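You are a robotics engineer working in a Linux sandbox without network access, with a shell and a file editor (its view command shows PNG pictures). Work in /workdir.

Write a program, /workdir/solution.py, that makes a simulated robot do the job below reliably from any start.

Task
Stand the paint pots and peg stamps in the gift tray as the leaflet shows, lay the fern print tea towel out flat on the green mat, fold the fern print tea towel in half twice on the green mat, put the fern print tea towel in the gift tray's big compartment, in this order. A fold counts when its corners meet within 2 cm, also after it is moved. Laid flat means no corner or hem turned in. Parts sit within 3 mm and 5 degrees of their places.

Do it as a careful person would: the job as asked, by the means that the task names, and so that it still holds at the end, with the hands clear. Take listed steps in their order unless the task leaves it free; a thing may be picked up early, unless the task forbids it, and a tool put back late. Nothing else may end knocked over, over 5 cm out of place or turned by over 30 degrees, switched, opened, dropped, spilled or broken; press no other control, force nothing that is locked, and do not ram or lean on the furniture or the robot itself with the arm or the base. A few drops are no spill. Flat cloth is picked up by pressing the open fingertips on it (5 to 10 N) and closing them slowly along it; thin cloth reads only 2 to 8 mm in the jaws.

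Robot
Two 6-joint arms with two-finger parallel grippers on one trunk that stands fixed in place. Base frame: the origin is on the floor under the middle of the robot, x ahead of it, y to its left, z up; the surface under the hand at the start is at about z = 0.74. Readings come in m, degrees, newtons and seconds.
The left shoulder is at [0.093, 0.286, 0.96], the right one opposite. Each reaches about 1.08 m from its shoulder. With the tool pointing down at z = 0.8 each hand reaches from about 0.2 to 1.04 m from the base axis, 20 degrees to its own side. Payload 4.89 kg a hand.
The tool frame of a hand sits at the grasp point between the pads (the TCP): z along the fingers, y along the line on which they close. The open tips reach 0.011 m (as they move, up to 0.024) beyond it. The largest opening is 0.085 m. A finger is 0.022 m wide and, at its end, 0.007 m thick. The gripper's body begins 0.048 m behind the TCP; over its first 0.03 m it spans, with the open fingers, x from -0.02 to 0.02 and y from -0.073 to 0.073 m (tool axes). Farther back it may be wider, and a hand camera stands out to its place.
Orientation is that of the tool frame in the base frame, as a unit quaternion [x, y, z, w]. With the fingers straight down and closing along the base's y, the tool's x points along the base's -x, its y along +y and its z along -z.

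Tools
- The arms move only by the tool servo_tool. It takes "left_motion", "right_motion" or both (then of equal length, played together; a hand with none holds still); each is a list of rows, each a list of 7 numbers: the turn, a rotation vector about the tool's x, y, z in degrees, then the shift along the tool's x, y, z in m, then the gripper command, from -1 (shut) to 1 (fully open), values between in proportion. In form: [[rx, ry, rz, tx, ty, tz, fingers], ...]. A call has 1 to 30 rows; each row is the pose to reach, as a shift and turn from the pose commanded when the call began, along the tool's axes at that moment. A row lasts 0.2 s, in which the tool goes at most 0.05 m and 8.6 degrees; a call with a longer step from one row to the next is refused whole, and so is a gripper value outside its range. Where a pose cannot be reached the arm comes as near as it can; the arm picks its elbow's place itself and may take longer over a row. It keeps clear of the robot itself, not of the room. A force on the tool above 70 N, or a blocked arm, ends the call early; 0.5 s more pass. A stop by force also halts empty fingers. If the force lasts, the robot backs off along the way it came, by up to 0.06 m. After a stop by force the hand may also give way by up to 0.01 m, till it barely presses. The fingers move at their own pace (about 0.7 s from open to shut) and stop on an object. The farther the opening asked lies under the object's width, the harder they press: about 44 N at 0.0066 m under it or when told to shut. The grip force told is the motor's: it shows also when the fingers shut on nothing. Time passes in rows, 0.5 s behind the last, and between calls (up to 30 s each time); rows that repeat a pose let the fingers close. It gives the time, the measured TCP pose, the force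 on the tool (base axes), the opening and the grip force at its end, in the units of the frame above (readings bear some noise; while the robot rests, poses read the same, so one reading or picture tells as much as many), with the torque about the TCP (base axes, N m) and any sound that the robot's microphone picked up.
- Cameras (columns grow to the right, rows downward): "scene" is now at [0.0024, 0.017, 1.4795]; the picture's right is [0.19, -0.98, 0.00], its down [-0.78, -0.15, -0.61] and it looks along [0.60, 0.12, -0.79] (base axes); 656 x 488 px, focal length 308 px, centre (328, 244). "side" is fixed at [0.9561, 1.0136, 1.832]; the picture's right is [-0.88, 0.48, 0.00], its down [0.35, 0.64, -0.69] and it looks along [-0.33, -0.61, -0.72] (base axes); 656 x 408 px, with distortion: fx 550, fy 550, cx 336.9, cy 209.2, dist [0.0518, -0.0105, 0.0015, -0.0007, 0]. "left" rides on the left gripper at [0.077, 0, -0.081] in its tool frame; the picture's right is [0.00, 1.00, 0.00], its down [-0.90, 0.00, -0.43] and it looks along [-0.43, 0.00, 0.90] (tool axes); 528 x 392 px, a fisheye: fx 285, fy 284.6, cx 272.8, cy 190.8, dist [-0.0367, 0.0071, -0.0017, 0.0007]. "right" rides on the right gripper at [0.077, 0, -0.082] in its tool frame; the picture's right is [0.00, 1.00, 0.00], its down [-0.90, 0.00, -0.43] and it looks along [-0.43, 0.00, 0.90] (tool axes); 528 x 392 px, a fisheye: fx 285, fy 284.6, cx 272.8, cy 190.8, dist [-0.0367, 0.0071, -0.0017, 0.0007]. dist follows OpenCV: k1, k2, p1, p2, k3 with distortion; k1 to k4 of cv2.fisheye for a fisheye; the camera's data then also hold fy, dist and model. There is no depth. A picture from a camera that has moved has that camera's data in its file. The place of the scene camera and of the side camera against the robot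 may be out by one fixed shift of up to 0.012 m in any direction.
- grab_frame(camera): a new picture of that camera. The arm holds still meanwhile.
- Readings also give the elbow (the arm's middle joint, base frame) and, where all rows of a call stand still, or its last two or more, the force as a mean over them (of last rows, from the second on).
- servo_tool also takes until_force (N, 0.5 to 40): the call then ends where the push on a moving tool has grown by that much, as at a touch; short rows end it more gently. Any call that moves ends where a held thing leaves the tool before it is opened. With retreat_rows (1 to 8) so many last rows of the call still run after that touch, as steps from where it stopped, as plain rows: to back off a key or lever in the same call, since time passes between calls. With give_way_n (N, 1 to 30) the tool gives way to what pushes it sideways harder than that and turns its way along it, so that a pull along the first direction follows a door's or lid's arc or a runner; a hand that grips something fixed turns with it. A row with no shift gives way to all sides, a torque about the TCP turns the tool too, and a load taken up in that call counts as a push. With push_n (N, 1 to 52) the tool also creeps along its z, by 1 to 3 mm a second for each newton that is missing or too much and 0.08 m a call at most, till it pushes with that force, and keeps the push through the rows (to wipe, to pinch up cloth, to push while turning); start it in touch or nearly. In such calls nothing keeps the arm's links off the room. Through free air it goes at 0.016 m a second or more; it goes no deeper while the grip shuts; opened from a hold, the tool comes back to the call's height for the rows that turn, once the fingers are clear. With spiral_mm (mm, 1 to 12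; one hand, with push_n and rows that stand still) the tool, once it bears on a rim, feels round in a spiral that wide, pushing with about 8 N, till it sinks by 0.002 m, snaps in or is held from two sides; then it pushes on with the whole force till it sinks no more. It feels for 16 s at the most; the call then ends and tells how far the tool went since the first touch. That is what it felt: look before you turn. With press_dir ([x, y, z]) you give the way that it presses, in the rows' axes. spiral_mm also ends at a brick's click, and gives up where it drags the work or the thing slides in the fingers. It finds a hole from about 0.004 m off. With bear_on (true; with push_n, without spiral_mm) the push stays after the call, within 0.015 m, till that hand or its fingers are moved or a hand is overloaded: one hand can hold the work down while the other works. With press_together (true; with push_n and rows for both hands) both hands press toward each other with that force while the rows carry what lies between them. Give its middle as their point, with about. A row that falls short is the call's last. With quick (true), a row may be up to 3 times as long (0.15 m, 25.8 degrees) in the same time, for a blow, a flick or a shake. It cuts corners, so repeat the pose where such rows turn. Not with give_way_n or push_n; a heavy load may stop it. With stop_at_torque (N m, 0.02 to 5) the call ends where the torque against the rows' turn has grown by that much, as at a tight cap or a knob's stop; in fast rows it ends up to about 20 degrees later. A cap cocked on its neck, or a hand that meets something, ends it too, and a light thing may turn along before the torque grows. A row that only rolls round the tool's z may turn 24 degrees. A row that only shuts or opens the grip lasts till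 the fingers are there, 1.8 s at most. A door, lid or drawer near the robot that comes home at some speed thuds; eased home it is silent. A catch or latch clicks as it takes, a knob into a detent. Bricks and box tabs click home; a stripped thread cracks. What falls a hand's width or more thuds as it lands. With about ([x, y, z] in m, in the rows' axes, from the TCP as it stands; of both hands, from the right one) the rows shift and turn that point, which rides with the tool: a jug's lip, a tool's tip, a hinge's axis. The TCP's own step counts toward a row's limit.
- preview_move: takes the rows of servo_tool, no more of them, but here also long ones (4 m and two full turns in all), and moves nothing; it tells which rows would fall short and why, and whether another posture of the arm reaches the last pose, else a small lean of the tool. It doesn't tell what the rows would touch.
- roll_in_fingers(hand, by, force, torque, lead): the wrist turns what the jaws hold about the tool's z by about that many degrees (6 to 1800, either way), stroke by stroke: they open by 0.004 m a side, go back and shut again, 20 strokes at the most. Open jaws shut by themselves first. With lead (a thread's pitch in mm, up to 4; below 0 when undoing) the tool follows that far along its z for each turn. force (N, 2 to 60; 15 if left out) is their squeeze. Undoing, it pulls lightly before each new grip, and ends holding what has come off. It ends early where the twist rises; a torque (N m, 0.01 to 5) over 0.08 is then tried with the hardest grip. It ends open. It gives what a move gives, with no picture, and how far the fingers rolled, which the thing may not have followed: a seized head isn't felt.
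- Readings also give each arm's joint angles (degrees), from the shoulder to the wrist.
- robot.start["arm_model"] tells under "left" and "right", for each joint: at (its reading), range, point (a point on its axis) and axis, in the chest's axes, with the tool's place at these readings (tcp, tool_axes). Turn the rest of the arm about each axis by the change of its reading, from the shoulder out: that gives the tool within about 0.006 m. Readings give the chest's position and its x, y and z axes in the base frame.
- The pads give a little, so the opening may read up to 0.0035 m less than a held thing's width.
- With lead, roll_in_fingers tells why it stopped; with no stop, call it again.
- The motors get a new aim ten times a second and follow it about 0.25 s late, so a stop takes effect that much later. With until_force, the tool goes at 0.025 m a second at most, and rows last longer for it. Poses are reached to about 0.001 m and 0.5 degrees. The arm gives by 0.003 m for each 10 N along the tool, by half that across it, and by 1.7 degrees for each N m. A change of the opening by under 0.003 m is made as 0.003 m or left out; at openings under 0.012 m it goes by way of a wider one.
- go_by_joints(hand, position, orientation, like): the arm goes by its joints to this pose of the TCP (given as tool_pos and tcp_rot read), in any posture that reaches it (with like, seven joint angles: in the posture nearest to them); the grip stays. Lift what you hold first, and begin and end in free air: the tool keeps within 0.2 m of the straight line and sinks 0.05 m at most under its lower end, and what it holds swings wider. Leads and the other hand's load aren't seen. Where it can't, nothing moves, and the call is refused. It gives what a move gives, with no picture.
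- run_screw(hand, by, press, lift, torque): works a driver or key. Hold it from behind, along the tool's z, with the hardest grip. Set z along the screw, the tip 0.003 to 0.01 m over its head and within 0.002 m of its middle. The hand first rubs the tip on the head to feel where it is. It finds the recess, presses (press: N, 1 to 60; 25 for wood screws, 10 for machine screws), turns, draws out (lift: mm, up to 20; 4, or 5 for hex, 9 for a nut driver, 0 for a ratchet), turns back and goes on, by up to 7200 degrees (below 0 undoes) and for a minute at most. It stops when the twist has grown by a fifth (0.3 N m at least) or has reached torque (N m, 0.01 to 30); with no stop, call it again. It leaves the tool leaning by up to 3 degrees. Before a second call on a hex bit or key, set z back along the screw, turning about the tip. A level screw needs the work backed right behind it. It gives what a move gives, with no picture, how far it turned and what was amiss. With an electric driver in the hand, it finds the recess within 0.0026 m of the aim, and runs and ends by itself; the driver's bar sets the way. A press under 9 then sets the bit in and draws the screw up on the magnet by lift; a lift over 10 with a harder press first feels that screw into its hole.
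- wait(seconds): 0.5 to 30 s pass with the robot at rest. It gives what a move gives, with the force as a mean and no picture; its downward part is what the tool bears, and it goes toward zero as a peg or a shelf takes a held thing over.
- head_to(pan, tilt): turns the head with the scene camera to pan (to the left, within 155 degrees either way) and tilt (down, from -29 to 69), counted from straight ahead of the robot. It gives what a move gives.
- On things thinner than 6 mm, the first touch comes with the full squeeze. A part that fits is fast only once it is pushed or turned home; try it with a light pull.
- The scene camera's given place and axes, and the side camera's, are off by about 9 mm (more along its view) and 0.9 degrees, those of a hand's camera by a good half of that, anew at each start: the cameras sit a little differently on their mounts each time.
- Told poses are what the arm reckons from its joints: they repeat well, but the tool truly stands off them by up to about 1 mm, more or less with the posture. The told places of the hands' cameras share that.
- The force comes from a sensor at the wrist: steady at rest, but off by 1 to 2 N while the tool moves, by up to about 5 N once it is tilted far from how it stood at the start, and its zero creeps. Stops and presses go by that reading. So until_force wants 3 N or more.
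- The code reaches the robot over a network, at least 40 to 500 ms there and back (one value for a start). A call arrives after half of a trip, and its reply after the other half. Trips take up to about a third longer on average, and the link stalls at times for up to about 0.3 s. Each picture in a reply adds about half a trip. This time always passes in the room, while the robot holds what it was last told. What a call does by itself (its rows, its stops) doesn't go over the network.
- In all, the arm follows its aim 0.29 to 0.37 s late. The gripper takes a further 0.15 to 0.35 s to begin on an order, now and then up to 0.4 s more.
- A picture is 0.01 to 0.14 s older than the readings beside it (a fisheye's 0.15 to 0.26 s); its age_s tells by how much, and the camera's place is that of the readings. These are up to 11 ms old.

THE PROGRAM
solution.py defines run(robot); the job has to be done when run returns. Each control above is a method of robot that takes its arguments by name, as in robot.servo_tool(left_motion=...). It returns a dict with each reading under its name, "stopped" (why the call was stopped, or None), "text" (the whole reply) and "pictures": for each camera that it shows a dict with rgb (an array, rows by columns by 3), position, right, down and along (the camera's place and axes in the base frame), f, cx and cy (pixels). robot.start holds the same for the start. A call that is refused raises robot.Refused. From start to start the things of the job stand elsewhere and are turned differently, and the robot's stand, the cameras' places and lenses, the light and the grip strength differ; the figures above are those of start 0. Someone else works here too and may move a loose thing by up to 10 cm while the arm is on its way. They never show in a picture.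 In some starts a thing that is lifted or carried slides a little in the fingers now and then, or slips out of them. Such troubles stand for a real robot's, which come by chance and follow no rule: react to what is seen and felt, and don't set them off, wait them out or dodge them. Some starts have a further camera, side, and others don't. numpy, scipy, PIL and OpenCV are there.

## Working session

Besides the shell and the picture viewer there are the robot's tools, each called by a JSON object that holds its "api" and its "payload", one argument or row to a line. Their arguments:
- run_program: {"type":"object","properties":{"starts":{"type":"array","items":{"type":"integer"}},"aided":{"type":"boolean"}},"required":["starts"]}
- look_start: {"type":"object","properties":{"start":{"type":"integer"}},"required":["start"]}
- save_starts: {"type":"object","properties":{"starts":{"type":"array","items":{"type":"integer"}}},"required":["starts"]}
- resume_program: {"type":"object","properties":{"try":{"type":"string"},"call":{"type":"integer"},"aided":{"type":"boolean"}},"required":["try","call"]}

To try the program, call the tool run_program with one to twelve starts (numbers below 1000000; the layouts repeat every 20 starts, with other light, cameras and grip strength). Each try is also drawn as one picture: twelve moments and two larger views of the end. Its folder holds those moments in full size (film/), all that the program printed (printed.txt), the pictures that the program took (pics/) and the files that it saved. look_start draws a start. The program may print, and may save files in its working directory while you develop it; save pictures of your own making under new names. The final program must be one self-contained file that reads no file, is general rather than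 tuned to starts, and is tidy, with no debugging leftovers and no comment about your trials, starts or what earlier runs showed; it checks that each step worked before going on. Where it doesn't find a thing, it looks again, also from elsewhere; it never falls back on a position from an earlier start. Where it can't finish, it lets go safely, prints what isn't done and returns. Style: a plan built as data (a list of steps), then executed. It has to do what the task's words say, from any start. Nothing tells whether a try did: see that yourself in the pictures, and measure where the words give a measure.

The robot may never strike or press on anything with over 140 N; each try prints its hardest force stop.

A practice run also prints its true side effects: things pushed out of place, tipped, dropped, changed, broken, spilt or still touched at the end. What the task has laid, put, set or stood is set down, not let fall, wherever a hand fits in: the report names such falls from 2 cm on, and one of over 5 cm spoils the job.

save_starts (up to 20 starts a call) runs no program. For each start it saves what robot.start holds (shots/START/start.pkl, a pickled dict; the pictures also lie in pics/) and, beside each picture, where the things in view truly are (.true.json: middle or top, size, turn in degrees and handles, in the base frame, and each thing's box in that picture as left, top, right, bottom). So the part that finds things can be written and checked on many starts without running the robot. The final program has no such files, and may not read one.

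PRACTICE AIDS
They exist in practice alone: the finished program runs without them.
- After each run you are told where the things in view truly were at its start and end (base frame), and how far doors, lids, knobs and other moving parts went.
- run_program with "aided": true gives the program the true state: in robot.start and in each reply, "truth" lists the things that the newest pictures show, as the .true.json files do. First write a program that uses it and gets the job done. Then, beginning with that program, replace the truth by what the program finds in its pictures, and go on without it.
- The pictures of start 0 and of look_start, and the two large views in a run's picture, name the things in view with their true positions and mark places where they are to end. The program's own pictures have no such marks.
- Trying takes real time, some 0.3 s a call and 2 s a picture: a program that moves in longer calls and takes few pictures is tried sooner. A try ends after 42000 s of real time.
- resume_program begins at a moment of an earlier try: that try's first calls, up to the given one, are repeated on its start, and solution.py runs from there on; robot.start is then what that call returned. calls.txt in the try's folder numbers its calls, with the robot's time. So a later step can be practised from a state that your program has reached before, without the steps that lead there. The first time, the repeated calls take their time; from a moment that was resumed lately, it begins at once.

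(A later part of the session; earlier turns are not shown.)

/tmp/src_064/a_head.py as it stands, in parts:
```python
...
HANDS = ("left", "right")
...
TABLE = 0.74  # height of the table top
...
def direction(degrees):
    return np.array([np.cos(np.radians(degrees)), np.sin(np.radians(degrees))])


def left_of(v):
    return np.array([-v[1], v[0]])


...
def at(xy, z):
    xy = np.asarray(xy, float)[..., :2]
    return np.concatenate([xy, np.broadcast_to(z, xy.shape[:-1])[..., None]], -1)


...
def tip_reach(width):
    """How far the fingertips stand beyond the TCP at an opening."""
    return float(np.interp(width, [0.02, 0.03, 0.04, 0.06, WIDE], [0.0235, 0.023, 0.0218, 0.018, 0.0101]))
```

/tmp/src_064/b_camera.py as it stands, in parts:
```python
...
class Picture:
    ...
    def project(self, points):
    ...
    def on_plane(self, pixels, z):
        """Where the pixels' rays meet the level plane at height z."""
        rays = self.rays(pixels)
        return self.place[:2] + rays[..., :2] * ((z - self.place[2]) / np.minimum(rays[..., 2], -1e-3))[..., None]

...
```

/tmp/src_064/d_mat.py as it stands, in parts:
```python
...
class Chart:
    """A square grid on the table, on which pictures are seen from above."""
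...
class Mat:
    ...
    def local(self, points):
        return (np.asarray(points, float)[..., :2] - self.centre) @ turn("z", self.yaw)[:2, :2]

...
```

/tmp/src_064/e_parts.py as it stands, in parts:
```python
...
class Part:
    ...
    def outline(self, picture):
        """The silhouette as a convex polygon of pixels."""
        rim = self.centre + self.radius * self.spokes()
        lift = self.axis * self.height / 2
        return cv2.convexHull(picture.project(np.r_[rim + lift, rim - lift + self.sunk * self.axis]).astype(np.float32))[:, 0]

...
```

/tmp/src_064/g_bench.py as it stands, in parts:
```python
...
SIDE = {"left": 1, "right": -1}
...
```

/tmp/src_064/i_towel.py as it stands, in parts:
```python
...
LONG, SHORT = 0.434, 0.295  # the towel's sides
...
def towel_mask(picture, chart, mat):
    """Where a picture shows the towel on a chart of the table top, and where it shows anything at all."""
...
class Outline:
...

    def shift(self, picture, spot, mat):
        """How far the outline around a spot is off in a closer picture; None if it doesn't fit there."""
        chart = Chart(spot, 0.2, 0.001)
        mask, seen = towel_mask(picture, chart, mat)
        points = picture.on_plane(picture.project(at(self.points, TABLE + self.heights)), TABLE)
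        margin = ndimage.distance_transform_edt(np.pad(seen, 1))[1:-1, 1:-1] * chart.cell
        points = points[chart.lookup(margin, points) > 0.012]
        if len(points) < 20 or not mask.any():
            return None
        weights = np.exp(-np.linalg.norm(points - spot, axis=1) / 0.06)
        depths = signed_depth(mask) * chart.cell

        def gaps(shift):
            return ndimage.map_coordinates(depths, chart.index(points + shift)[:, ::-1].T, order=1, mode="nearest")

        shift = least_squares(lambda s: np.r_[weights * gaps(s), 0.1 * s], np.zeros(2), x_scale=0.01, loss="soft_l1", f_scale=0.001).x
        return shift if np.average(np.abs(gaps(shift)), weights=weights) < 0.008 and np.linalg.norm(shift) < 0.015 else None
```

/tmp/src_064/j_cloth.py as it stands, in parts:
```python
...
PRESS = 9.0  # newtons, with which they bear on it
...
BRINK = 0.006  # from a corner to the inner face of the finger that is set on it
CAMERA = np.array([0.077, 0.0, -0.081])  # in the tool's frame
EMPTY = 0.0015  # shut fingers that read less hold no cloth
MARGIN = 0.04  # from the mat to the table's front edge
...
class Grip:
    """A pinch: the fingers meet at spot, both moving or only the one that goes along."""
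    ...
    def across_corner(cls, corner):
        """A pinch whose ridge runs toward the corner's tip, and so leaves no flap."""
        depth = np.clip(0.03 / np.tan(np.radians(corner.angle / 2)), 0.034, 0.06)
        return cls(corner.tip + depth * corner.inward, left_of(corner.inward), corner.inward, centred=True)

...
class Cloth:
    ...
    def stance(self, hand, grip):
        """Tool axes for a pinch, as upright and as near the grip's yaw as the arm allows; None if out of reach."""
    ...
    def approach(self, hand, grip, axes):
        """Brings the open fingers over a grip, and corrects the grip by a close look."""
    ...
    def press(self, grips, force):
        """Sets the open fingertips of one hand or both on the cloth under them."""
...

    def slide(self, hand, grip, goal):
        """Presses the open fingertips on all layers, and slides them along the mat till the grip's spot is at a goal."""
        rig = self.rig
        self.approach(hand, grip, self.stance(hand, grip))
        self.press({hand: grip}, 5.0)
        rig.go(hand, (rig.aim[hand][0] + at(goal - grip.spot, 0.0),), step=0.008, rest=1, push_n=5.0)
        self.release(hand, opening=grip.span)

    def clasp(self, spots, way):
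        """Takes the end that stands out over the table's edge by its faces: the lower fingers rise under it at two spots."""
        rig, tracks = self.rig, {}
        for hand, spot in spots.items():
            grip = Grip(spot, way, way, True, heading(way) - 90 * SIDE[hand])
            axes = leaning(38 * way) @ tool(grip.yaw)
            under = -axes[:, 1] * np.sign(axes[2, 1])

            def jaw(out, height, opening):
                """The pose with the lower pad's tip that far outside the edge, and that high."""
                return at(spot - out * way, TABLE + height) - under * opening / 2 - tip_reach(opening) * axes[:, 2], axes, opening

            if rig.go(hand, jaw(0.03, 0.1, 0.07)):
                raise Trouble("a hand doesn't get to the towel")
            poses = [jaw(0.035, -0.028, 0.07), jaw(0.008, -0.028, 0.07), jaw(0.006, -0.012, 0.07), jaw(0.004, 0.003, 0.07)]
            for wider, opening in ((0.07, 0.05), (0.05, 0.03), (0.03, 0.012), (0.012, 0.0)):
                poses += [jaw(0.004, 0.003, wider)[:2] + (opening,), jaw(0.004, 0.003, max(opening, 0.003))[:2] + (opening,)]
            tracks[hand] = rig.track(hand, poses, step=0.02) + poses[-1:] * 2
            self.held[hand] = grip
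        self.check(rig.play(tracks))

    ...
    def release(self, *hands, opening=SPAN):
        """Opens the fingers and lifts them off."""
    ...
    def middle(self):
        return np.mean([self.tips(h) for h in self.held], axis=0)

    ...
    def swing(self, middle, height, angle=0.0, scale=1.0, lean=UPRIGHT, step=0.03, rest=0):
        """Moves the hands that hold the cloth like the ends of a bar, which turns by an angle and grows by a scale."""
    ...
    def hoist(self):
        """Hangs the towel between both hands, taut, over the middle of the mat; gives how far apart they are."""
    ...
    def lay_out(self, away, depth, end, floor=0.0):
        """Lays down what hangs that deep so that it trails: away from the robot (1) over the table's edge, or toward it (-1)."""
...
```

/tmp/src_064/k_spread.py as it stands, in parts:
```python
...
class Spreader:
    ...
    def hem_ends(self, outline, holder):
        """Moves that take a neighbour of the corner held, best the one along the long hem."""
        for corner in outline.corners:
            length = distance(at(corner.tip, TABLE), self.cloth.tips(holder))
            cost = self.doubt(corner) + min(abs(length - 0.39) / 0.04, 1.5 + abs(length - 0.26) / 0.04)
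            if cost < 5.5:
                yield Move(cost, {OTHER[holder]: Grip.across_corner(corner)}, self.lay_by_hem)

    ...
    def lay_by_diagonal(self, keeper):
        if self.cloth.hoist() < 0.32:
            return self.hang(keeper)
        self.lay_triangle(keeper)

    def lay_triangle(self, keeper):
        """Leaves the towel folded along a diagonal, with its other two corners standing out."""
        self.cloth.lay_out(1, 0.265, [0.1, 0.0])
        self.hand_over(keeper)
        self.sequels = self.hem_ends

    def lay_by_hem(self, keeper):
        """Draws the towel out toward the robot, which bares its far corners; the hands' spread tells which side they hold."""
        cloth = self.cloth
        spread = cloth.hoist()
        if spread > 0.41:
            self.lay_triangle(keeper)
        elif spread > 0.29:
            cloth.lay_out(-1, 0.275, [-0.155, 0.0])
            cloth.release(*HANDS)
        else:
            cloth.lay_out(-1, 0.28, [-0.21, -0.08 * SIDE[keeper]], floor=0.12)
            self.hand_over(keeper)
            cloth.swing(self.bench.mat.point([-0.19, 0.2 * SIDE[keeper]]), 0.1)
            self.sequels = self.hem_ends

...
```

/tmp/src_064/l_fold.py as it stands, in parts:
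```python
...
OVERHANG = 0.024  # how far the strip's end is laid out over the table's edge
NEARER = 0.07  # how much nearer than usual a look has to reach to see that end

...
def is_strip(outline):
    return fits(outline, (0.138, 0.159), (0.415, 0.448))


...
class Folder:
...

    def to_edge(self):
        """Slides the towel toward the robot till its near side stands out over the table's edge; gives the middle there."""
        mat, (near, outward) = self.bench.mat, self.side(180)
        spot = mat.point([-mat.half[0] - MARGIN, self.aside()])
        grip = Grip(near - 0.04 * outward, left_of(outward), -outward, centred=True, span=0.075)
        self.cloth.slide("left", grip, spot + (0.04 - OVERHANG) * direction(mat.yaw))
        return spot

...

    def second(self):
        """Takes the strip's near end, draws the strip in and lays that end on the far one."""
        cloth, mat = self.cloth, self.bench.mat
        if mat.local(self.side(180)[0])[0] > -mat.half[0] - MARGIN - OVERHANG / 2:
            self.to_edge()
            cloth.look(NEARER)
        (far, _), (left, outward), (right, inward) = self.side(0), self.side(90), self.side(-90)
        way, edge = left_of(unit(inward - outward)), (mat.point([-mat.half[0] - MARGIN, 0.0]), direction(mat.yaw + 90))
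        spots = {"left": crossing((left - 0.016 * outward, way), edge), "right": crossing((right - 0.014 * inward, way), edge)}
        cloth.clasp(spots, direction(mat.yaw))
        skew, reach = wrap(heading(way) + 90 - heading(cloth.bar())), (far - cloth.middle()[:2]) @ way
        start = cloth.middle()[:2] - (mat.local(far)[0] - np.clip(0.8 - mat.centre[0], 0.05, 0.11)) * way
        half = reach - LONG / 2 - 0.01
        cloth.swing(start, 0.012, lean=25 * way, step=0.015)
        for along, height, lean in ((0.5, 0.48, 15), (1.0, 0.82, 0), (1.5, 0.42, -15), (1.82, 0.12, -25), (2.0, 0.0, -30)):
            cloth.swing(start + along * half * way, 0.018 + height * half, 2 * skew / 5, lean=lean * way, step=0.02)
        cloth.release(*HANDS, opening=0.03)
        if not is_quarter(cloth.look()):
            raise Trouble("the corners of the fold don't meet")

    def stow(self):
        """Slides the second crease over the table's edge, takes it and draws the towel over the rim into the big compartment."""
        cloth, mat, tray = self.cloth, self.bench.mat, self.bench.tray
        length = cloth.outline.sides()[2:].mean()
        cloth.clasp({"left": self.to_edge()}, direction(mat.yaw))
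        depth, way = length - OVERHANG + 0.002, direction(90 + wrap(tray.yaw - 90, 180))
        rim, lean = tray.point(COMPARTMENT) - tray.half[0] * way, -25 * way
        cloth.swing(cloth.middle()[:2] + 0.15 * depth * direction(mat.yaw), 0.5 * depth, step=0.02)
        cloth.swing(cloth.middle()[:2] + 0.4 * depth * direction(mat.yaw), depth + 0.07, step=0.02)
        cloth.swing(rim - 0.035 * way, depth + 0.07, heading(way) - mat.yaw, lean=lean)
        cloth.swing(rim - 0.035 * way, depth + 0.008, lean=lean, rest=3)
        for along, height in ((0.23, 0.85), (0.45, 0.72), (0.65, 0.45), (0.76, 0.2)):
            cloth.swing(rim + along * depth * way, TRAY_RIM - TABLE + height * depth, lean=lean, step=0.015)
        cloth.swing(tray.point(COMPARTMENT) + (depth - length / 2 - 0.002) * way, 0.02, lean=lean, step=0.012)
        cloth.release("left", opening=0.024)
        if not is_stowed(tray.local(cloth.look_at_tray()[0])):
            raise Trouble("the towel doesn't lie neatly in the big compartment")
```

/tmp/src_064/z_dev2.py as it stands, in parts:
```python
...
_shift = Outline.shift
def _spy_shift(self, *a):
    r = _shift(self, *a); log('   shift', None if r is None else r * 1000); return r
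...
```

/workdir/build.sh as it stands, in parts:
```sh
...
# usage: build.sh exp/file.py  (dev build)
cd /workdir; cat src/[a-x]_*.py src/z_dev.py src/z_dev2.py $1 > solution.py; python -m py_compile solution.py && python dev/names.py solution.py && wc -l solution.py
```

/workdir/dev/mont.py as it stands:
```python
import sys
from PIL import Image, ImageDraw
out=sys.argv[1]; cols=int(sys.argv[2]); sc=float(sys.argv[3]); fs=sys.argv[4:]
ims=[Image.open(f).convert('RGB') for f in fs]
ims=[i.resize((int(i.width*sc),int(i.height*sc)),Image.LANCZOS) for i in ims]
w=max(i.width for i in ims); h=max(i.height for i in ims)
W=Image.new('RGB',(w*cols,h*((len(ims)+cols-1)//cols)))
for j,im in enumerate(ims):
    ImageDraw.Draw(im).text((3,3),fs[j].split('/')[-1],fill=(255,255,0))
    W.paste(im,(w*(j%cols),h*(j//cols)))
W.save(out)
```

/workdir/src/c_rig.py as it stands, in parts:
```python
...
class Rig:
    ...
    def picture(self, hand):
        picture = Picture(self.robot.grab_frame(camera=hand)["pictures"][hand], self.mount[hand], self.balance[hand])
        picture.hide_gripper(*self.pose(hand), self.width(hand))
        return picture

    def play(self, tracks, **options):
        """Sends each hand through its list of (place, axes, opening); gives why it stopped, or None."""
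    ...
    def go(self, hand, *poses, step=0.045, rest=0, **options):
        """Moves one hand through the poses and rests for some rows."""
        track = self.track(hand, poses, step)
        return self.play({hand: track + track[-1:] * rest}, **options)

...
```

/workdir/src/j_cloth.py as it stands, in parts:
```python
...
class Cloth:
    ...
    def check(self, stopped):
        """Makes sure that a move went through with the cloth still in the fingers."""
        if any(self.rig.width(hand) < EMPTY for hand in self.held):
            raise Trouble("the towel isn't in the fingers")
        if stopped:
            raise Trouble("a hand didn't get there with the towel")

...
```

```bash
cd /workdir && ls runs | tail -22 | tr '\n' ' '; cut -c1-700 runs/064*/log.txt | head -9; cat exp/r7.py | cut -c1-200
```

```text
053_start39 054_start0 055_start8 056_start0 057_start0 058_start0 059_start0 060_start0 061_start0 062_start0 063_start8 064_start0 065_start40 065_start41 065_start43 065_start44 065_start46 065_start47 065_start50 065_start53 065_start56 065_start57 [   3.2 c1] 0.345 -0.08 None [[16, -3], [15, -19]] ["right hand would fall short: row 2, 3 (row 2: the arm would meet the robot's body; short by 0.129 m and 0.0 degrees; no clear posture reaches the last pose from here; it does with the tool turned by [0.0, -15.0, 0.0] degrees about", "right hand would fall short: row 1, 2, 3 (row 1: the arm would meet the robot's body; short by 0.014 m and 4.0 degrees; another posture of the arm reaches the last pose)", "right hand would fall short: row 1, 2, 3 (row 1: the arm would meet the robot's body; short by 0.021 m and 8.0 degrees; another posture of the arm reaches the last pose)", "right hand would fall short: row 1, 2, 3 (row 1: the arm would meet
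[   5.3 c2] 0.345 -0.03 None [[9, 2], [8, 2]] ["right hand would fall short: row 2 (row 2: the arm would meet the robot's body; short by 0.071 m and 0.0 degrees; another posture of the arm reaches the last pose)", "right hand would fall short: row 2, 3 (row 2: the arm would meet the robot's body; short by 0.119 m and 0.0 degrees; another posture of the arm reaches the last pose)", "right hand would fall short: row 1, 2, 3 (row 1: the arm would meet the robot's body; short by 0.008 m and 3.0 degrees; no clear posture reaches the last pose from here; it does with the tool turned by [-9.0, -11.0, -6.0] degrees ", "right hand would fall short: row 1, 2, 3 (row 1: the arm would meet the robot's b
[   7.7 c3] 0.345 0.02 None [[3, 8], [3, 7]] ["left hand would fall short: row 2 (row 2: the arm would meet the robot's body; short by 0.04 m and 0.0 degrees; another posture of the arm reaches the last pose)", "left hand would fall short: row 2, 3 (row 2: the arm would meet the robot's body; short by 0.107 m and 0.0 degrees; another posture of the arm reaches the last pose)", "left hand would fall short: row 1, 2, 3 (row 1: the arm would meet the robot's body; short by 0.006 m and 2.0 degrees; no clear posture reaches the last pose from here; it does with the tool turned by [0.0, 15.0, 0.0] degrees abou", "left hand would fall short: row 1, 2, 3 (row 1: the arm would meet the robot's body; 
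[   9.8 c4] 0.345 0.07 None [[-2, 15], [-12, 14]] ["left hand would fall short: row 2, 3 (row 2: the arm would meet the robot's body; short by 0.124 m and 0.0 degrees; no clear posture reaches the last pose from here; it does with the tool turned by [0.0, 15.0, 0.0] degrees about t", "left hand would fall short: row 1, 2, 3 (row 1: the arm would meet the robot's body; short by 0.012 m and 3.0 degrees; no clear posture reaches the last pose from here; it does with the tool turned by [0.0, 15.0, 0.0] degrees abou", "left hand would fall short: row 1, 2, 3 (row 1: the arm would meet the robot's body; short by 0.02 m and 8.0 degrees; another posture of the arm reaches the last pose)", "left hand
[  12.6 c5] 0.395 -0.08 None [[20, 3], [19, 1]] ['every row is in reach', "right hand would fall short: row 2, 3 (row 2: the arm would meet the robot's body; short by 0.108 m and 0.0 degrees; another posture of the arm reaches the last pose)", "right hand would fall short: row 1, 2, 3 (row 1: the arm would meet the robot's body; short by 0.007 m and 3.0 degrees; another posture of the arm reaches the last pose)", "right hand would fall short: row 1, 2, 3 (row 1: the arm would meet the robot's body; short by 0.014 m and 7.0 degrees; no clear posture reaches the last pose from here; it does with the tool turned by [0.0, -15.0, 0.0] degrees ab"]
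[  14.7 c6] 0.395 -0.03 None [[14, 8], [13, 6]] ['every row is in reach', 'every row is in reach', 'every row is in reach', "right hand would fall short: row 2, 3 (row 2: the arm would meet the robot's body; short by 0.127 m and 1.0 degrees; another posture of the arm reaches the last pose)"]
[  16.9 c7] 0.395 0.02 None [[9, 13], [7, 11]] ['every row is in reach', 'every row is in reach', 'every row is in reach', "left hand would fall short: row 2 (row 2: the arm would meet the robot's body; short by 0.113 m and 0.0 degrees; another posture of the arm reaches the last pose)"]
[  19.0 c8] 0.395 0.07 None [[4, 19], [2, 17]] ['every row is in reach', "left hand would fall short: row 2 (row 2: the arm would meet the robot's body; short by 0.099 m and 0.0 degrees; another posture of the arm reaches the last pose)", "left hand would fall short: row 1, 2, 3 (row 1: the arm would meet the robot's body; short by 0.005 m and 2.0 degrees; another posture of the arm reaches the last pose)", "left hand would fall short: row 1, 2, 3 (row 1: the arm would meet the robot's body; short by 0.013 m and 7.0 degrees; no clear posture reaches the last pose from here; it does with the tool turned by [0.0, 15.0, 0.0] degrees abou"]
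[  21.6 c9] 0.445 -0.08 None [[25, 10], [23, 7]] ['every row is in reach', 'every row is in reach', 'every row is in reach', "right hand would fall short: row 2 (row 2: the arm would meet the robot's body; short by 0.101 m and 0.0 degrees; another posture of the arm reaches the last pose)"]

def corners():
    return np.array(TRUTH['fern print tea towel']['own_corners'])
def edge_pinch(cloth, hand, edge, inward, span, force, drop, gap=0.004, share_outer=1.0):
    rig = cloth.rig; inward = unit(inward)
    axes = tool(wrap(heading(inward) + 90, 180))
    axes = Rotation.from_rotvec(at(left_of(inward), 0) * -np.arctan2(drop, span + 0.007)).as_matrix() @ axes
    start = edge + (span / 2 - gap) * inward
    place = cloth.touching(start, axes, span)
    rig.go(hand, (place + 0.07 * UP, axes, span), (place + 0.03 * UP,), rest=1)
    rig.go(hand, (place,), step=0.005, until_force=5)
    rig.go(hand, (None,), rest=1, push_n=force); z0 = rig.pose(hand)[0][2] - place[2]
    snap(rig, hand, 'pressed z %.1f' % (z0 * 1000))
    for half in ((0.25, 0.5), (0.75, 1.0)):
        poses = []; p0 = rig.aim[hand][0]
        for k, share in enumerate(half):
            poses += [(None, None, span * (1 - share)), (p0 + at((k + 1) * 0.25 * span / 2 * inward * share_outer, 0.0),)]
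        rig.go(hand, *poses, push_n=force)
        snap(rig, hand, 'closing w %.4f' % rig.width(hand))
    cloth.held.add(hand)

@guarded
def run(robot):
    name, bench, rig, cloth = resumed(robot)
    cloth.look(); f = Folder(cloth)
    hems, crease, _ = f.middle_line(np.array([0, 1.0])); outward = unit(crease - hems)
    edge_pinch(cloth, 'left', crease, -outward, 0.065, 9, 0.004)
    depth = 0.16
    def sw(*a, **k):
        cloth.swing(*a, **k); snap(rig, 'left', 'w %s %s' % (rig.width('left'), fold_truth())); snap(rig, 'scene')
    sw(cloth.middle()[:2] - 0.3 * depth * outward, 0.6 * depth, step=0.02)
    sw(cloth.middle()[:2] - 0.3 * depth * outward, depth + 0.06, step=0.02, rest=3)
    end = bench.mat.point([-0.03, 0.1])
    for drag, laid in ((0.05, -0.03), (0.035, 0.005), (0.01, 0.05)): sw(end - (depth - laid + drag) * outward, depth - laid, step=0.02)
    sw(end, 0.028, step=0.02, rest=1)
    cloth.smooth_out({'left': outward}, 0.06, TABLE + 0.005)
    cloth.look(); log(fold_truth())
```

```bash
cd /workdir && python dev/mont.py dev/m.png 3 0.95 runs/065_start41/o01.png runs/065_start47/o01.png runs/065_start57/o01.png runs/065_start40/o21.png runs/065_start40/o22.png runs/065_start44/o16.png runs/065_start47/o12.png runs/065_start57/o09.png runs/065_start41/o09.png
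```

```text
(no output)
```

View /workdir/dev/m.png

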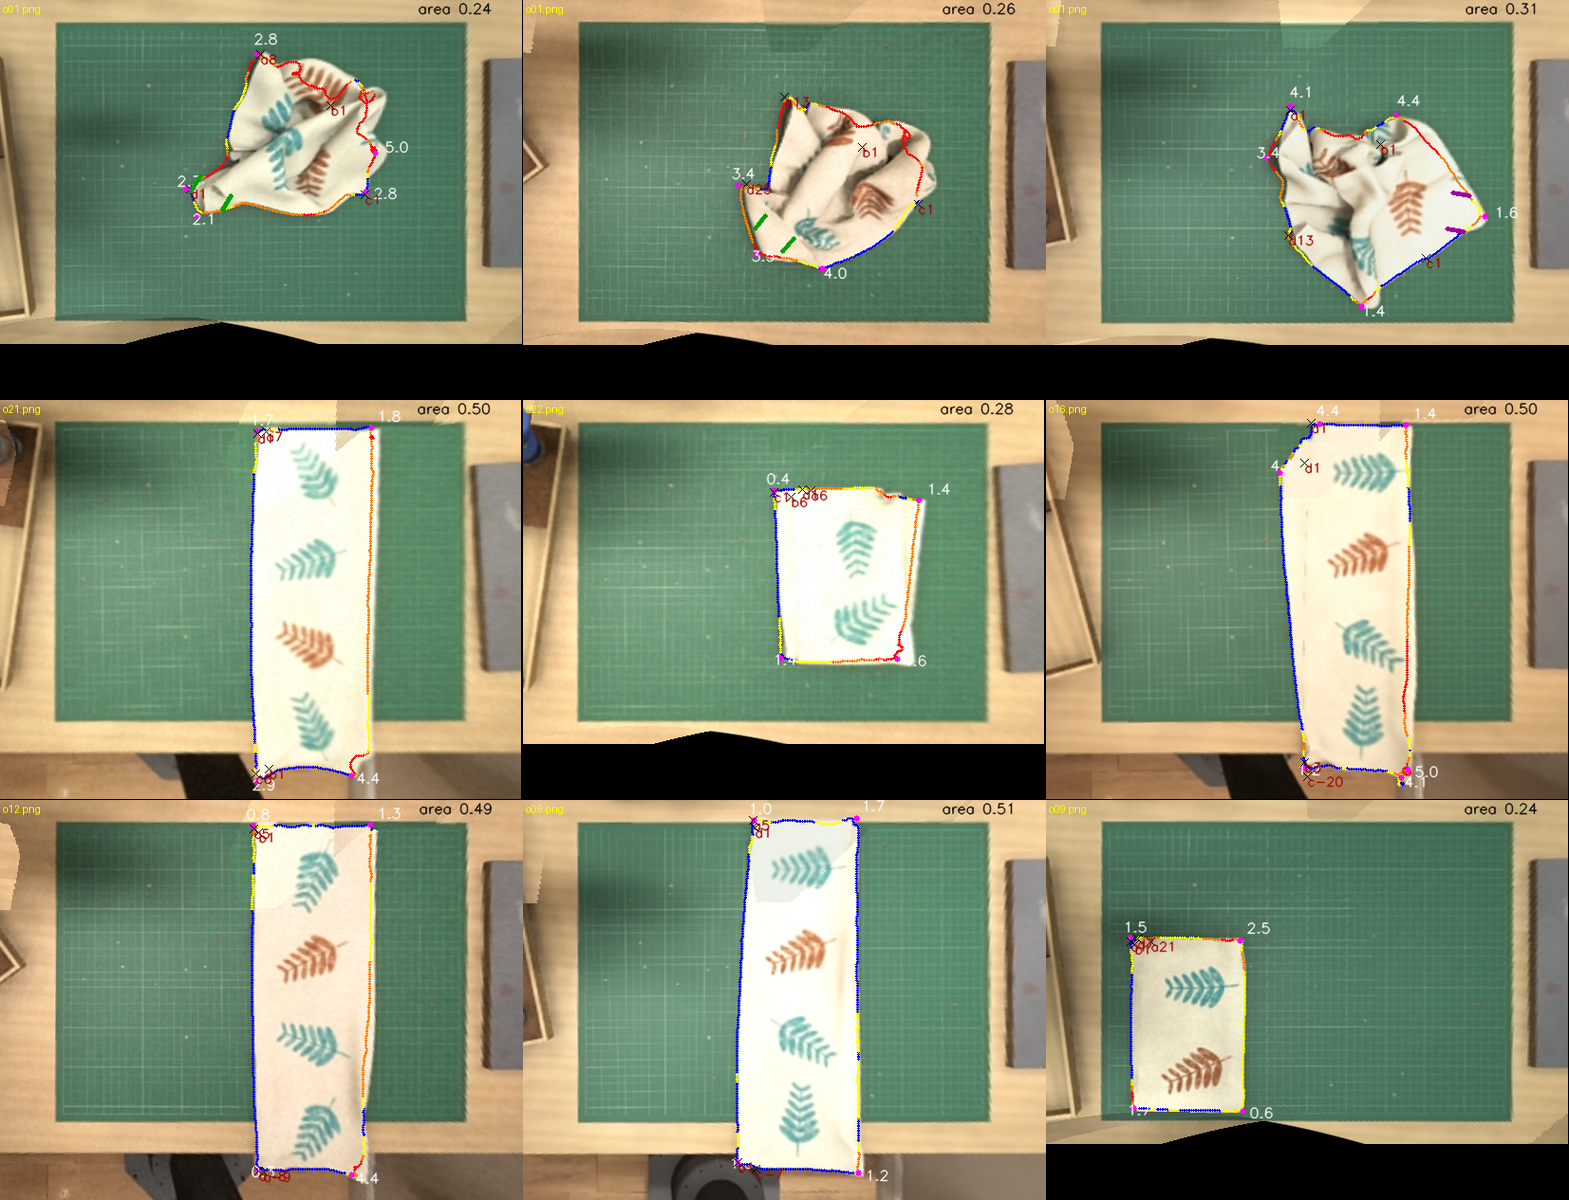

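```bash
cd /workdir && for s in 46 47 50 53 56; do grep -B7 "CHECK" runs/065_start$s/log.txt | grep "pinch\|CHECK\|stop:\|lay_by" | cut -c1-250 | sed "s/^/$s /; s/the towel isn't in the fingers//; s/stopped in row/r/" | head -14; done
```

```text
46 [ 512.6 c276] pinch right [808.8 -18.7] yaw 126 tilt 0 w 0.0016 took 12 b [35, -3, -1]
46 [ 512.6 c276] lay_by_diagonal (right)
46 [ 523.6 c279]    stop: r 25 (left hand): touch  ([0.7196, 0.2438, 1.2068], [0.7, -2.1, 0.2], 0.004) ([0.7216, -0.202, 1.2075], [0.2, 1.9, 0.3], 0.0012)
46 [ 524.7 c280]    CHECK  {'left': (0.004, [719.0, 241.0, 1207.0]), 'right': (0.0012, [722.0, -200.0, 1208.0])} None
46 [ 610.9 c323] pinch left [681.3  99.4] yaw -11 tilt 0 w 0.0032 took 15 a [27, 14, -7]
46 [ 610.9 c323] lay_by_hem (left)
46 [ 620.2 c326]    stop: r 15 (left hand): touch  ([0.7198, 0.2244, 1.2075], [1.4, -2.2, 0.2], 0.0032) ([0.7208, -0.1818, 1.2068], [0.1, 1.7, -0.1], 0.0012)
46 [ 621.2 c327]    CHECK  {'right': (0.0012, [722.0, -180.0, 1208.0]), 'left': (0.0032, [719.0, 222.0, 1207.0])} None
46 [ 758.3 c396] pinch left [822.4 212.7] yaw 40 tilt 0 w 0.0036 took 15 a [-33, 1, -24]
46 [ 766.5 c398]    stop: r 9 (left hand): the held thing left the tool  ([0.7181, 0.0445, 1.1087], [0.6, 0.7, 1.1], 0.0)
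46 [ 766.5 c398]    CHECK  {'left': (0.0, [718.0, 44.0, 1109.0])} r 9 (left hand): the held thing left the tool; the commanded pose i
47 [ 474.9 c256] pinch right [770.5  74.2] yaw -44 tilt 0 w 0.0029 took 14 b [38, -13, 2]
47 [ 474.9 c256] lay_by_diagonal (right)
47 [ 483.8 c259]    stop: r 14 (right hand): the held thing left the tool  ([0.6766, 0.2525, 1.2068], [0.0, 0.4, -0.7], 0.0029) ([0.6755, -0.1123, 1.2076], [0.6, 0.3, -0.4], 0.0)
47 [ 484.7 c260]    CHECK  {'left': (0.0029, [677.0, 250.0, 1207.0]), 'right': (0.0, [675.0, -110.0, 1208.0])} None
47 [ 616.9 c329] pinch left [736.9 192.5] yaw 25 tilt 0 w 0.0016 took 10 d [-30, 5, -11]
47 [ 621.9 c330]    stop: r 22 (left hand): the held thing left the tool  ([0.6613, -0.0805, 1.2908], [-0.3, 0.6, -0.1], 0.0)
47 [ 621.9 c330]    CHECK  {'left': (0.0, [661.0, -80.0, 1291.0])} r 22 (left hand): the held thing left the tool; the commanded pose 
47 [1319.3 c695] pinch left [521.9 250.6] yaw 0 tilt 0 w 0.0101 took 20 b [10, 5, 1]
47 [1319.3 c695] pinch right [509.7 -92.9] yaw 0 tilt 0 w 0.002 took 20 a [9, -10, 2]
47 [1327.5 c698]    stop: r 11 (right hand): touch  ([0.6764, 0.2565, 1.2069], [0.1, 0.3, -0.5], 0.0036) ([0.6751, -0.1153, 1.2077], [0.4, -0.3, -1.2], 0.0)
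47 [1328.5 c699]    CHECK  {'left': (0.0036, [676.0, 254.0, 1207.0]), 'right': (0.0, [675.0, -112.0, 1208.0])} None
47 [1365.8 c717] pinch right [657.8  35.4] yaw 81 tilt 0 w 0.0016 took 15 d [20, -7, 3]
47 [1365.8 c717] lay_by_diagonal (right)
47 [1371.2 c719]    CHECK  {'left': (0.0036, [676.0, 230.0, 1208.0]), 'right': (0.0013, [674.0, -91.0, 1207.0])} None
50 [ 651.6 c305] pinch left [530.  145.3] yaw -10 tilt 0 w 0.0024 took 16 a [35, 1, -6]
50 [ 651.6 c305] lay_by_hem (left)
50 [ 657.8 c307]    CHECK  {'right': (0.0012, [623.0, -98.0, 1207.0]), 'left': (0.0024, [625.0, 237.0, 1208.0])} None
50 [ 754.3 c350] pinch left [582.3 128.4] yaw -18 tilt 0 w 0.0016 took 16 d [30, 1, -12]
50 [ 754.3 c350] lay_by_hem (left)
50 [ 757.0 c351]    CHECK  {'right': (0.0024, [707.0, -125.0, 935.0]), 'left': (0.0012, [570.0, 170.0, 930.0])} None
50 [1106.9 c519] pinch right [586.9 145.4] yaw -4 tilt 0 w 0.002 took 16 b [33, 7, 0]
50 [1106.9 c519] lay_by_hem (right)
50 [1113.3 c521]    CHECK  {'left': (0.0027, [624.0, 173.0, 1207.0]), 'right': (0.0012, [624.0, -34.0, 1208.0])} None
53 [ 575.9 c320] pinch right [666.8 -63.1] yaw -26 tilt 0 w 0.0015 took 14 b [-26, -20, 2]
53 [ 575.9 c320] lay_by_diagonal (right)
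53 [ 578.1 c321]    CHECK  {'left': (0.0036, [554.0, 195.0, 933.0]), 'right': (0.0012, [642.0, -124.0, 929.0])} None
56 [ 551.2 c246] pinch right [638.8 -47.9] yaw 92 tilt 0 w 0.0023 took 18 b [-7, 11, 3]
56 [ 551.2 c246] lay_by_diagonal (right)
56 [ 563.7 c249]    stop: r 22 (left hand): touch  ([0.6753, 0.1717, 1.2064], [-2.4, 0.0, -0.9], 0.0042) ([0.6735, -0.2309, 1.2071], [0.1, 0.1, -0.4], 0.0004)
56 [ 565.0 c250]    CHECK  {'left': (0.0042, [675.0, 169.0, 1208.0]), 'right': (0.0004, [674.0, -229.0, 1207.0])} None
```

```bash
cd /workdir && cp -r src /tmp/src_065 && python - <<'EOF'
def edit(p):
    global s,path
    path=p; s=open(p).read()
def rep(a,b):
    global s
    assert s.count(a)==1,(s.count(a),a)
    s=s.replace(a,b); open(path,'w').write(s)
edit('src/j_cloth.py')
rep("EMPTY = 0.0015 ","EMPTY = 0.0008 ")
rep('''        """A pinch whose ridge runs toward the corner's tip, and so leaves no flap."""
        depth = np.clip(0.03 / np.tan(np.radians(corner.angle / 2)), 0.034, 0.06)
        return cls(corner.tip + depth * corner.inward, left_of(corner.inward), corner.inward, centred=True)''',
'''        """A pinch well inside a corner, so that its tip isn't creased."""
        return cls(corner.tip + DEPTH * corner.inward, left_of(corner.inward), corner.inward, centred=True)''')
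rep("CAMERA = np","DEPTH = 0.062  # from a corner to a pinch that spares it\nCAMERA = np")
rep('''    def slide(self, hand, grip, goal):''','''    def iron(self, grips):
        """Presses the fingertips on the cloth and opens them, so that the outer one strokes a corner flat."""
        rig, tracks = self.rig, {}
        for hand in sorted(grips):
            self.approach(hand, grips[hand], self.stance(hand, grips[hand]))
        self.press(grips, PRESS)
        for hand, grip in grips.items():
            tracks[hand] = [(rig.aim[hand][0] + at((grip.span - opening) / 2 * grip.inward, tip_reach(opening) - tip_reach(grip.span)),
                             rig.aim[hand][1], opening) for opening in np.linspace(grip.span, 0.076, 15)[1:]]
        rig.play(tracks, push_n=PRESS)
        self.release(*grips, opening=0.076)

    def slide(self, hand, grip, goal):''')
edit('src/i_towel.py')
rep('''    def shift(self, picture, spot, mat):
        """How far the outline around a spot is off in a closer picture; None if it doesn't fit there."""
        chart = Chart(spot, 0.2, 0.001)
        mask, seen = towel_mask(picture, chart, mat)
        points = picture.on_plane(picture.project(at(self.points, TABLE + self.heights)), TABLE)''',
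'''    def shift(self, picture, spot, mat, moved=0.0, most=0.015):
        """How far the outline around a spot is off in a closer picture, beyond a known move; None if it doesn't fit."""
        spot = spot + moved
        chart = Chart(spot, 0.2, 0.001)
        mask, seen = towel_mask(picture, chart, mat)
        points = picture.on_plane(picture.project(at(self.points + moved, TABLE + self.heights)), TABLE)''')
rep("np.linalg.norm(shift) < 0.015 else","np.linalg.norm(shift) < most else")
edit('src/k_spread.py')
rep("min(abs(length - 0.39) / 0.04, 1.5 + abs(length - 0.26) / 0.04)","min(abs(length - 0.375) / 0.04, 1.5 + abs(length - 0.245) / 0.04)")
rep("if self.cloth.hoist() < 0.32:","if self.cloth.hoist() < 0.3:")
rep("if spread > 0.41:","if spread > 0.378:")
rep("elif spread > 0.29:\n            cloth.lay_out(-1, 0.275, [-0.155, 0.0])","elif spread > 0.265:\n            cloth.lay_out(-1, 0.255, [-0.125, 0.0])")
rep("cloth.lay_out(1, 0.265, [0.1, 0.0])","cloth.lay_out(1, 0.255, [0.09, 0.0])")
edit('src/l_fold.py')
rep("(0.138, 0.159), (0.415, 0.448)","(0.13, 0.158), (0.415, 0.452)")
rep('''    def to_edge(self):''','''    def to_edge(self, overhang=OVERHANG):''')
rep('''        grip = Grip(near - 0.04 * outward, left_of(outward), -outward, centred=True, span=0.075)
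        self.cloth.slide("left", grip, spot + (0.04 - OVERHANG) * direction(mat.yaw))''',
'''        grip = Grip(near - (overhang + 0.016) * outward, left_of(outward), -outward, centred=True, span=0.075)
        self.cloth.slide("left", grip, spot + 0.016 * direction(mat.yaw))''')
rep('''        start = cloth.middle()[:2] - (mat.local(far)[0] - np.clip(0.8 - mat.centre[0], 0.05, 0.11)) * way
        half = reach - LONG / 2 - 0.01
        cloth.swing(start, 0.012, lean=25 * way, step=0.015)
        for along, height, lean in ((0.5, 0.48, 15), (1.0, 0.82, 0), (1.5, 0.42, -15), (1.82, 0.12, -25), (2.0, 0.0, -30)):
            cloth.swing(start + along * half * way, 0.018 + height * half, 2 * skew / 5, lean=lean * way, step=0.02)
''','''        drawn = (np.clip(0.8 - mat.centre[0], 0.05, 0.11) - mat.local(far)[0]) * way
        start, half = cloth.middle()[:2] + drawn, reach - LONG / 2 - 0.01
        cloth.swing(start, 0.012, lean=25 * way, step=0.015)
        for along, height, lean in ((0.5, 0.48, 15), (1.0, 0.82, 0)):
            cloth.swing(start + along * half * way, 0.018 + height * half, skew / 2, lean=lean * way, step=0.02, rest=1)
        shift = self.far_end_shift(far, way, drawn)
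        askew = np.degrees(shift @ left_of(way) / LONG)
        for along, height, lean in ((1.5, 0.42, -15), (1.82, 0.12, -25), (2.0, 0.0, -30)):
            spot = start + along * half * way + min(along - 0.8, 1) * shift
            cloth.swing(spot, 0.018 + height * half, (skew + askew) / 3, lean=lean * way, step=0.02)
''')
rep('''    def second(self):''','''    def far_end_shift(self, far, way, drawn):
        """How far the strip's far end lies off the place it was drawn to, as both hands see it."""
        shifts = [self.cloth.outline.shift(self.rig.picture(hand), far + SIDE[hand] * SHORT / 5 * left_of(way), self.bench.mat, drawn, 0.04)
                  for hand in HANDS]
        return np.mean([shift for shift in shifts if shift is not None] or [np.zeros(2)], axis=0)

    def second(self):''')
rep('''        cloth.clasp({"left": self.to_edge()}, direction(mat.yaw))
        depth, way = length - OVERHANG + 0.002,''','''        cloth.clasp({"left": self.to_edge(DEEP)}, direction(mat.yaw), DEEP)
        depth, way = length - DEEP + 0.002,''')
rep("NEARER = 0.07","DEEP = 0.036  # the same for the second crease, where the fingers have to reach the inner layers too\nNEARER = 0.07")
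edit('src/j_cloth.py')
rep("def clasp(self, spots, way):","def clasp(self, spots, way, overhang=0.024):")
rep('''            poses = [jaw(0.035, -0.028, 0.07), jaw(0.008''','''            poses = [jaw(overhang + 0.011, -0.028, 0.07), jaw(0.008''')
rep("if rig.go(hand, jaw(0.03, 0.1, 0.07)):","if rig.go(hand, jaw(overhang + 0.006, 0.1, 0.07)):")
edit('src/z_dev2.py')
rep("def _spy_shift(self, *a):","def _spy_shift(self, *a):")
EOF
cat exp/r16.py | cut -c1-250; cat exp/t5.py | cut -c1-200 | tail -12; grep -n "def snap" -A4 src/z_dev2.py | cut -c1-200; cat build.sh
```

```text
def legs(rig, what, hands, cam=None):
    snap(rig, cam or hands[0]); C = np.array(TRUTH['fern print tea towel']['own_corners']); txt = ''
    tips = {h: rig.pose(h)[0] + tip_reach(rig.width(h)) * rig.pose(h)[1][:, 2] for h in hands}
    bar = unit(tips['left'] - tips['right']) if len(hands) > 1 else rig.pose(hands[0])[1][:, 0]
    d = (C - np.mean(list(tips.values()), 0)) * 1000; out = d @ bar; leg = np.linalg.norm(d - np.outer(out, bar), axis=1)
    log(f"s{_state['s']:02d}", what, [round(rig.width(h) * 1000, 1) for h in hands], ' '.join(f"{'abcd'[k]}{leg[k]:.0f}/{out[k]:.0f}" for k in range(4)))
def true_tray(rig):
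    snap(rig, 'scene'); t = TRUTH['gift tray']; return Tray(t['centre'][:2], t['yaw'])
def in_tray(tray):
    C = np.array(TRUTH['fern print tea towel']['own_corners']); m = np.array(TRUTH['fern print tea towel']['centre'])
    return f"mid {(tray.local(m) - COMPARTMENT) * 1000} z {np.round(C[:, 2] * 1000 - 745).astype(int).tolist()} top {TRUTH['fern print tea towel']['top_z']}"
def watch(rig):
    cams = ['scene'] + (['side'] if 'side' in rig.robot.start.get('pictures', {}) else [])
    try: rig.robot.grab_frame(camera='side'); cams = ['side']
    except Exception: cams = ['scene']
    return cams
def folds(bench, cloth, first, last=3, cams=None):
    f = Folder(cloth); bench.tray = true_tray(bench.rig); cloth.look(); log('START', fold_truth(), corner_text())
    spy_swings(*(cams or watch(bench.rig)))
    _clasp = Cloth.clasp
    def clasp(self, *a):
        try: _clasp(self, *a)
        finally:
            for h in HANDS: self.rig.picture(h)
            log('CLASP', [self.rig.width(h) for h in HANDS], [nearest_corner(self.rig, h) for h in HANDS], corner_text())
    Cloth.clasp = clasp
    for step in (f.first, f.second, f.stow)[first:last]:
        try: step()
        except Trouble as e:
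            print(e); log('TROUBLE', e)
            if cloth.held: return
        o = cloth.outline; log('FOLD', fold_truth(), o.sides() * 1000, o.gaps() * 1000, corner_text()); print(fold_truth())
        Spreader(cloth).spread(); print('flat', _state['t'])
        f = Folder(cloth)
        for step in (f.first, f.second):
            try: step()
            except Trouble as e: print(e); cloth.put_down()
            log('FOLD', fold_truth(), cloth.outline.sides() * 1000, cloth.outline.gaps() * 1000, f.to_curl, f.to_crease); print(fold_truth())
        if bench.tray is None: Packer(bench).find_tray()
        for _ in range(2): bench.tray = fit_tray(bench.tray, bench.look('left', bench.tray.point([0, 0.09]), 0.2), list(HOLES))[0]
        log('tray', bench.tray.centre * 1000, bench.tray.yaw)
        f.stow(); snap(rig, 'left', 'released')
        bench.look('left', bench.tray.point(COMPARTMENT)); snap(rig, 'left', 'end ' + fold_truth()); print(fold_truth())
    except Trouble as e: print(e)
78:def snap(rig, cam='scene', note=None):
79-    rgb = rig.robot.grab_frame(camera=cam)['pictures'][cam]['rgb']; _state['s'] = _state.get('s', 0) + 1
80-    cv2.imwrite(f"s{_state['s']:02d}.png", np.ascontiguousarray(rgb[..., ::-1]))
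81-    if note is not None: log(f"s{_state['s']:02d}", note, towel_truth())
82-def fold_truth():
#!/bin/bash
# usage: build.sh exp/file.py  (dev build)
cd /workdir; cat src/[a-x]_*.py src/z_dev.py src/z_dev2.py $1 > solution.py; python -m py_compile solution.py && python dev/names.py solution.py && wc -l solution.py
```

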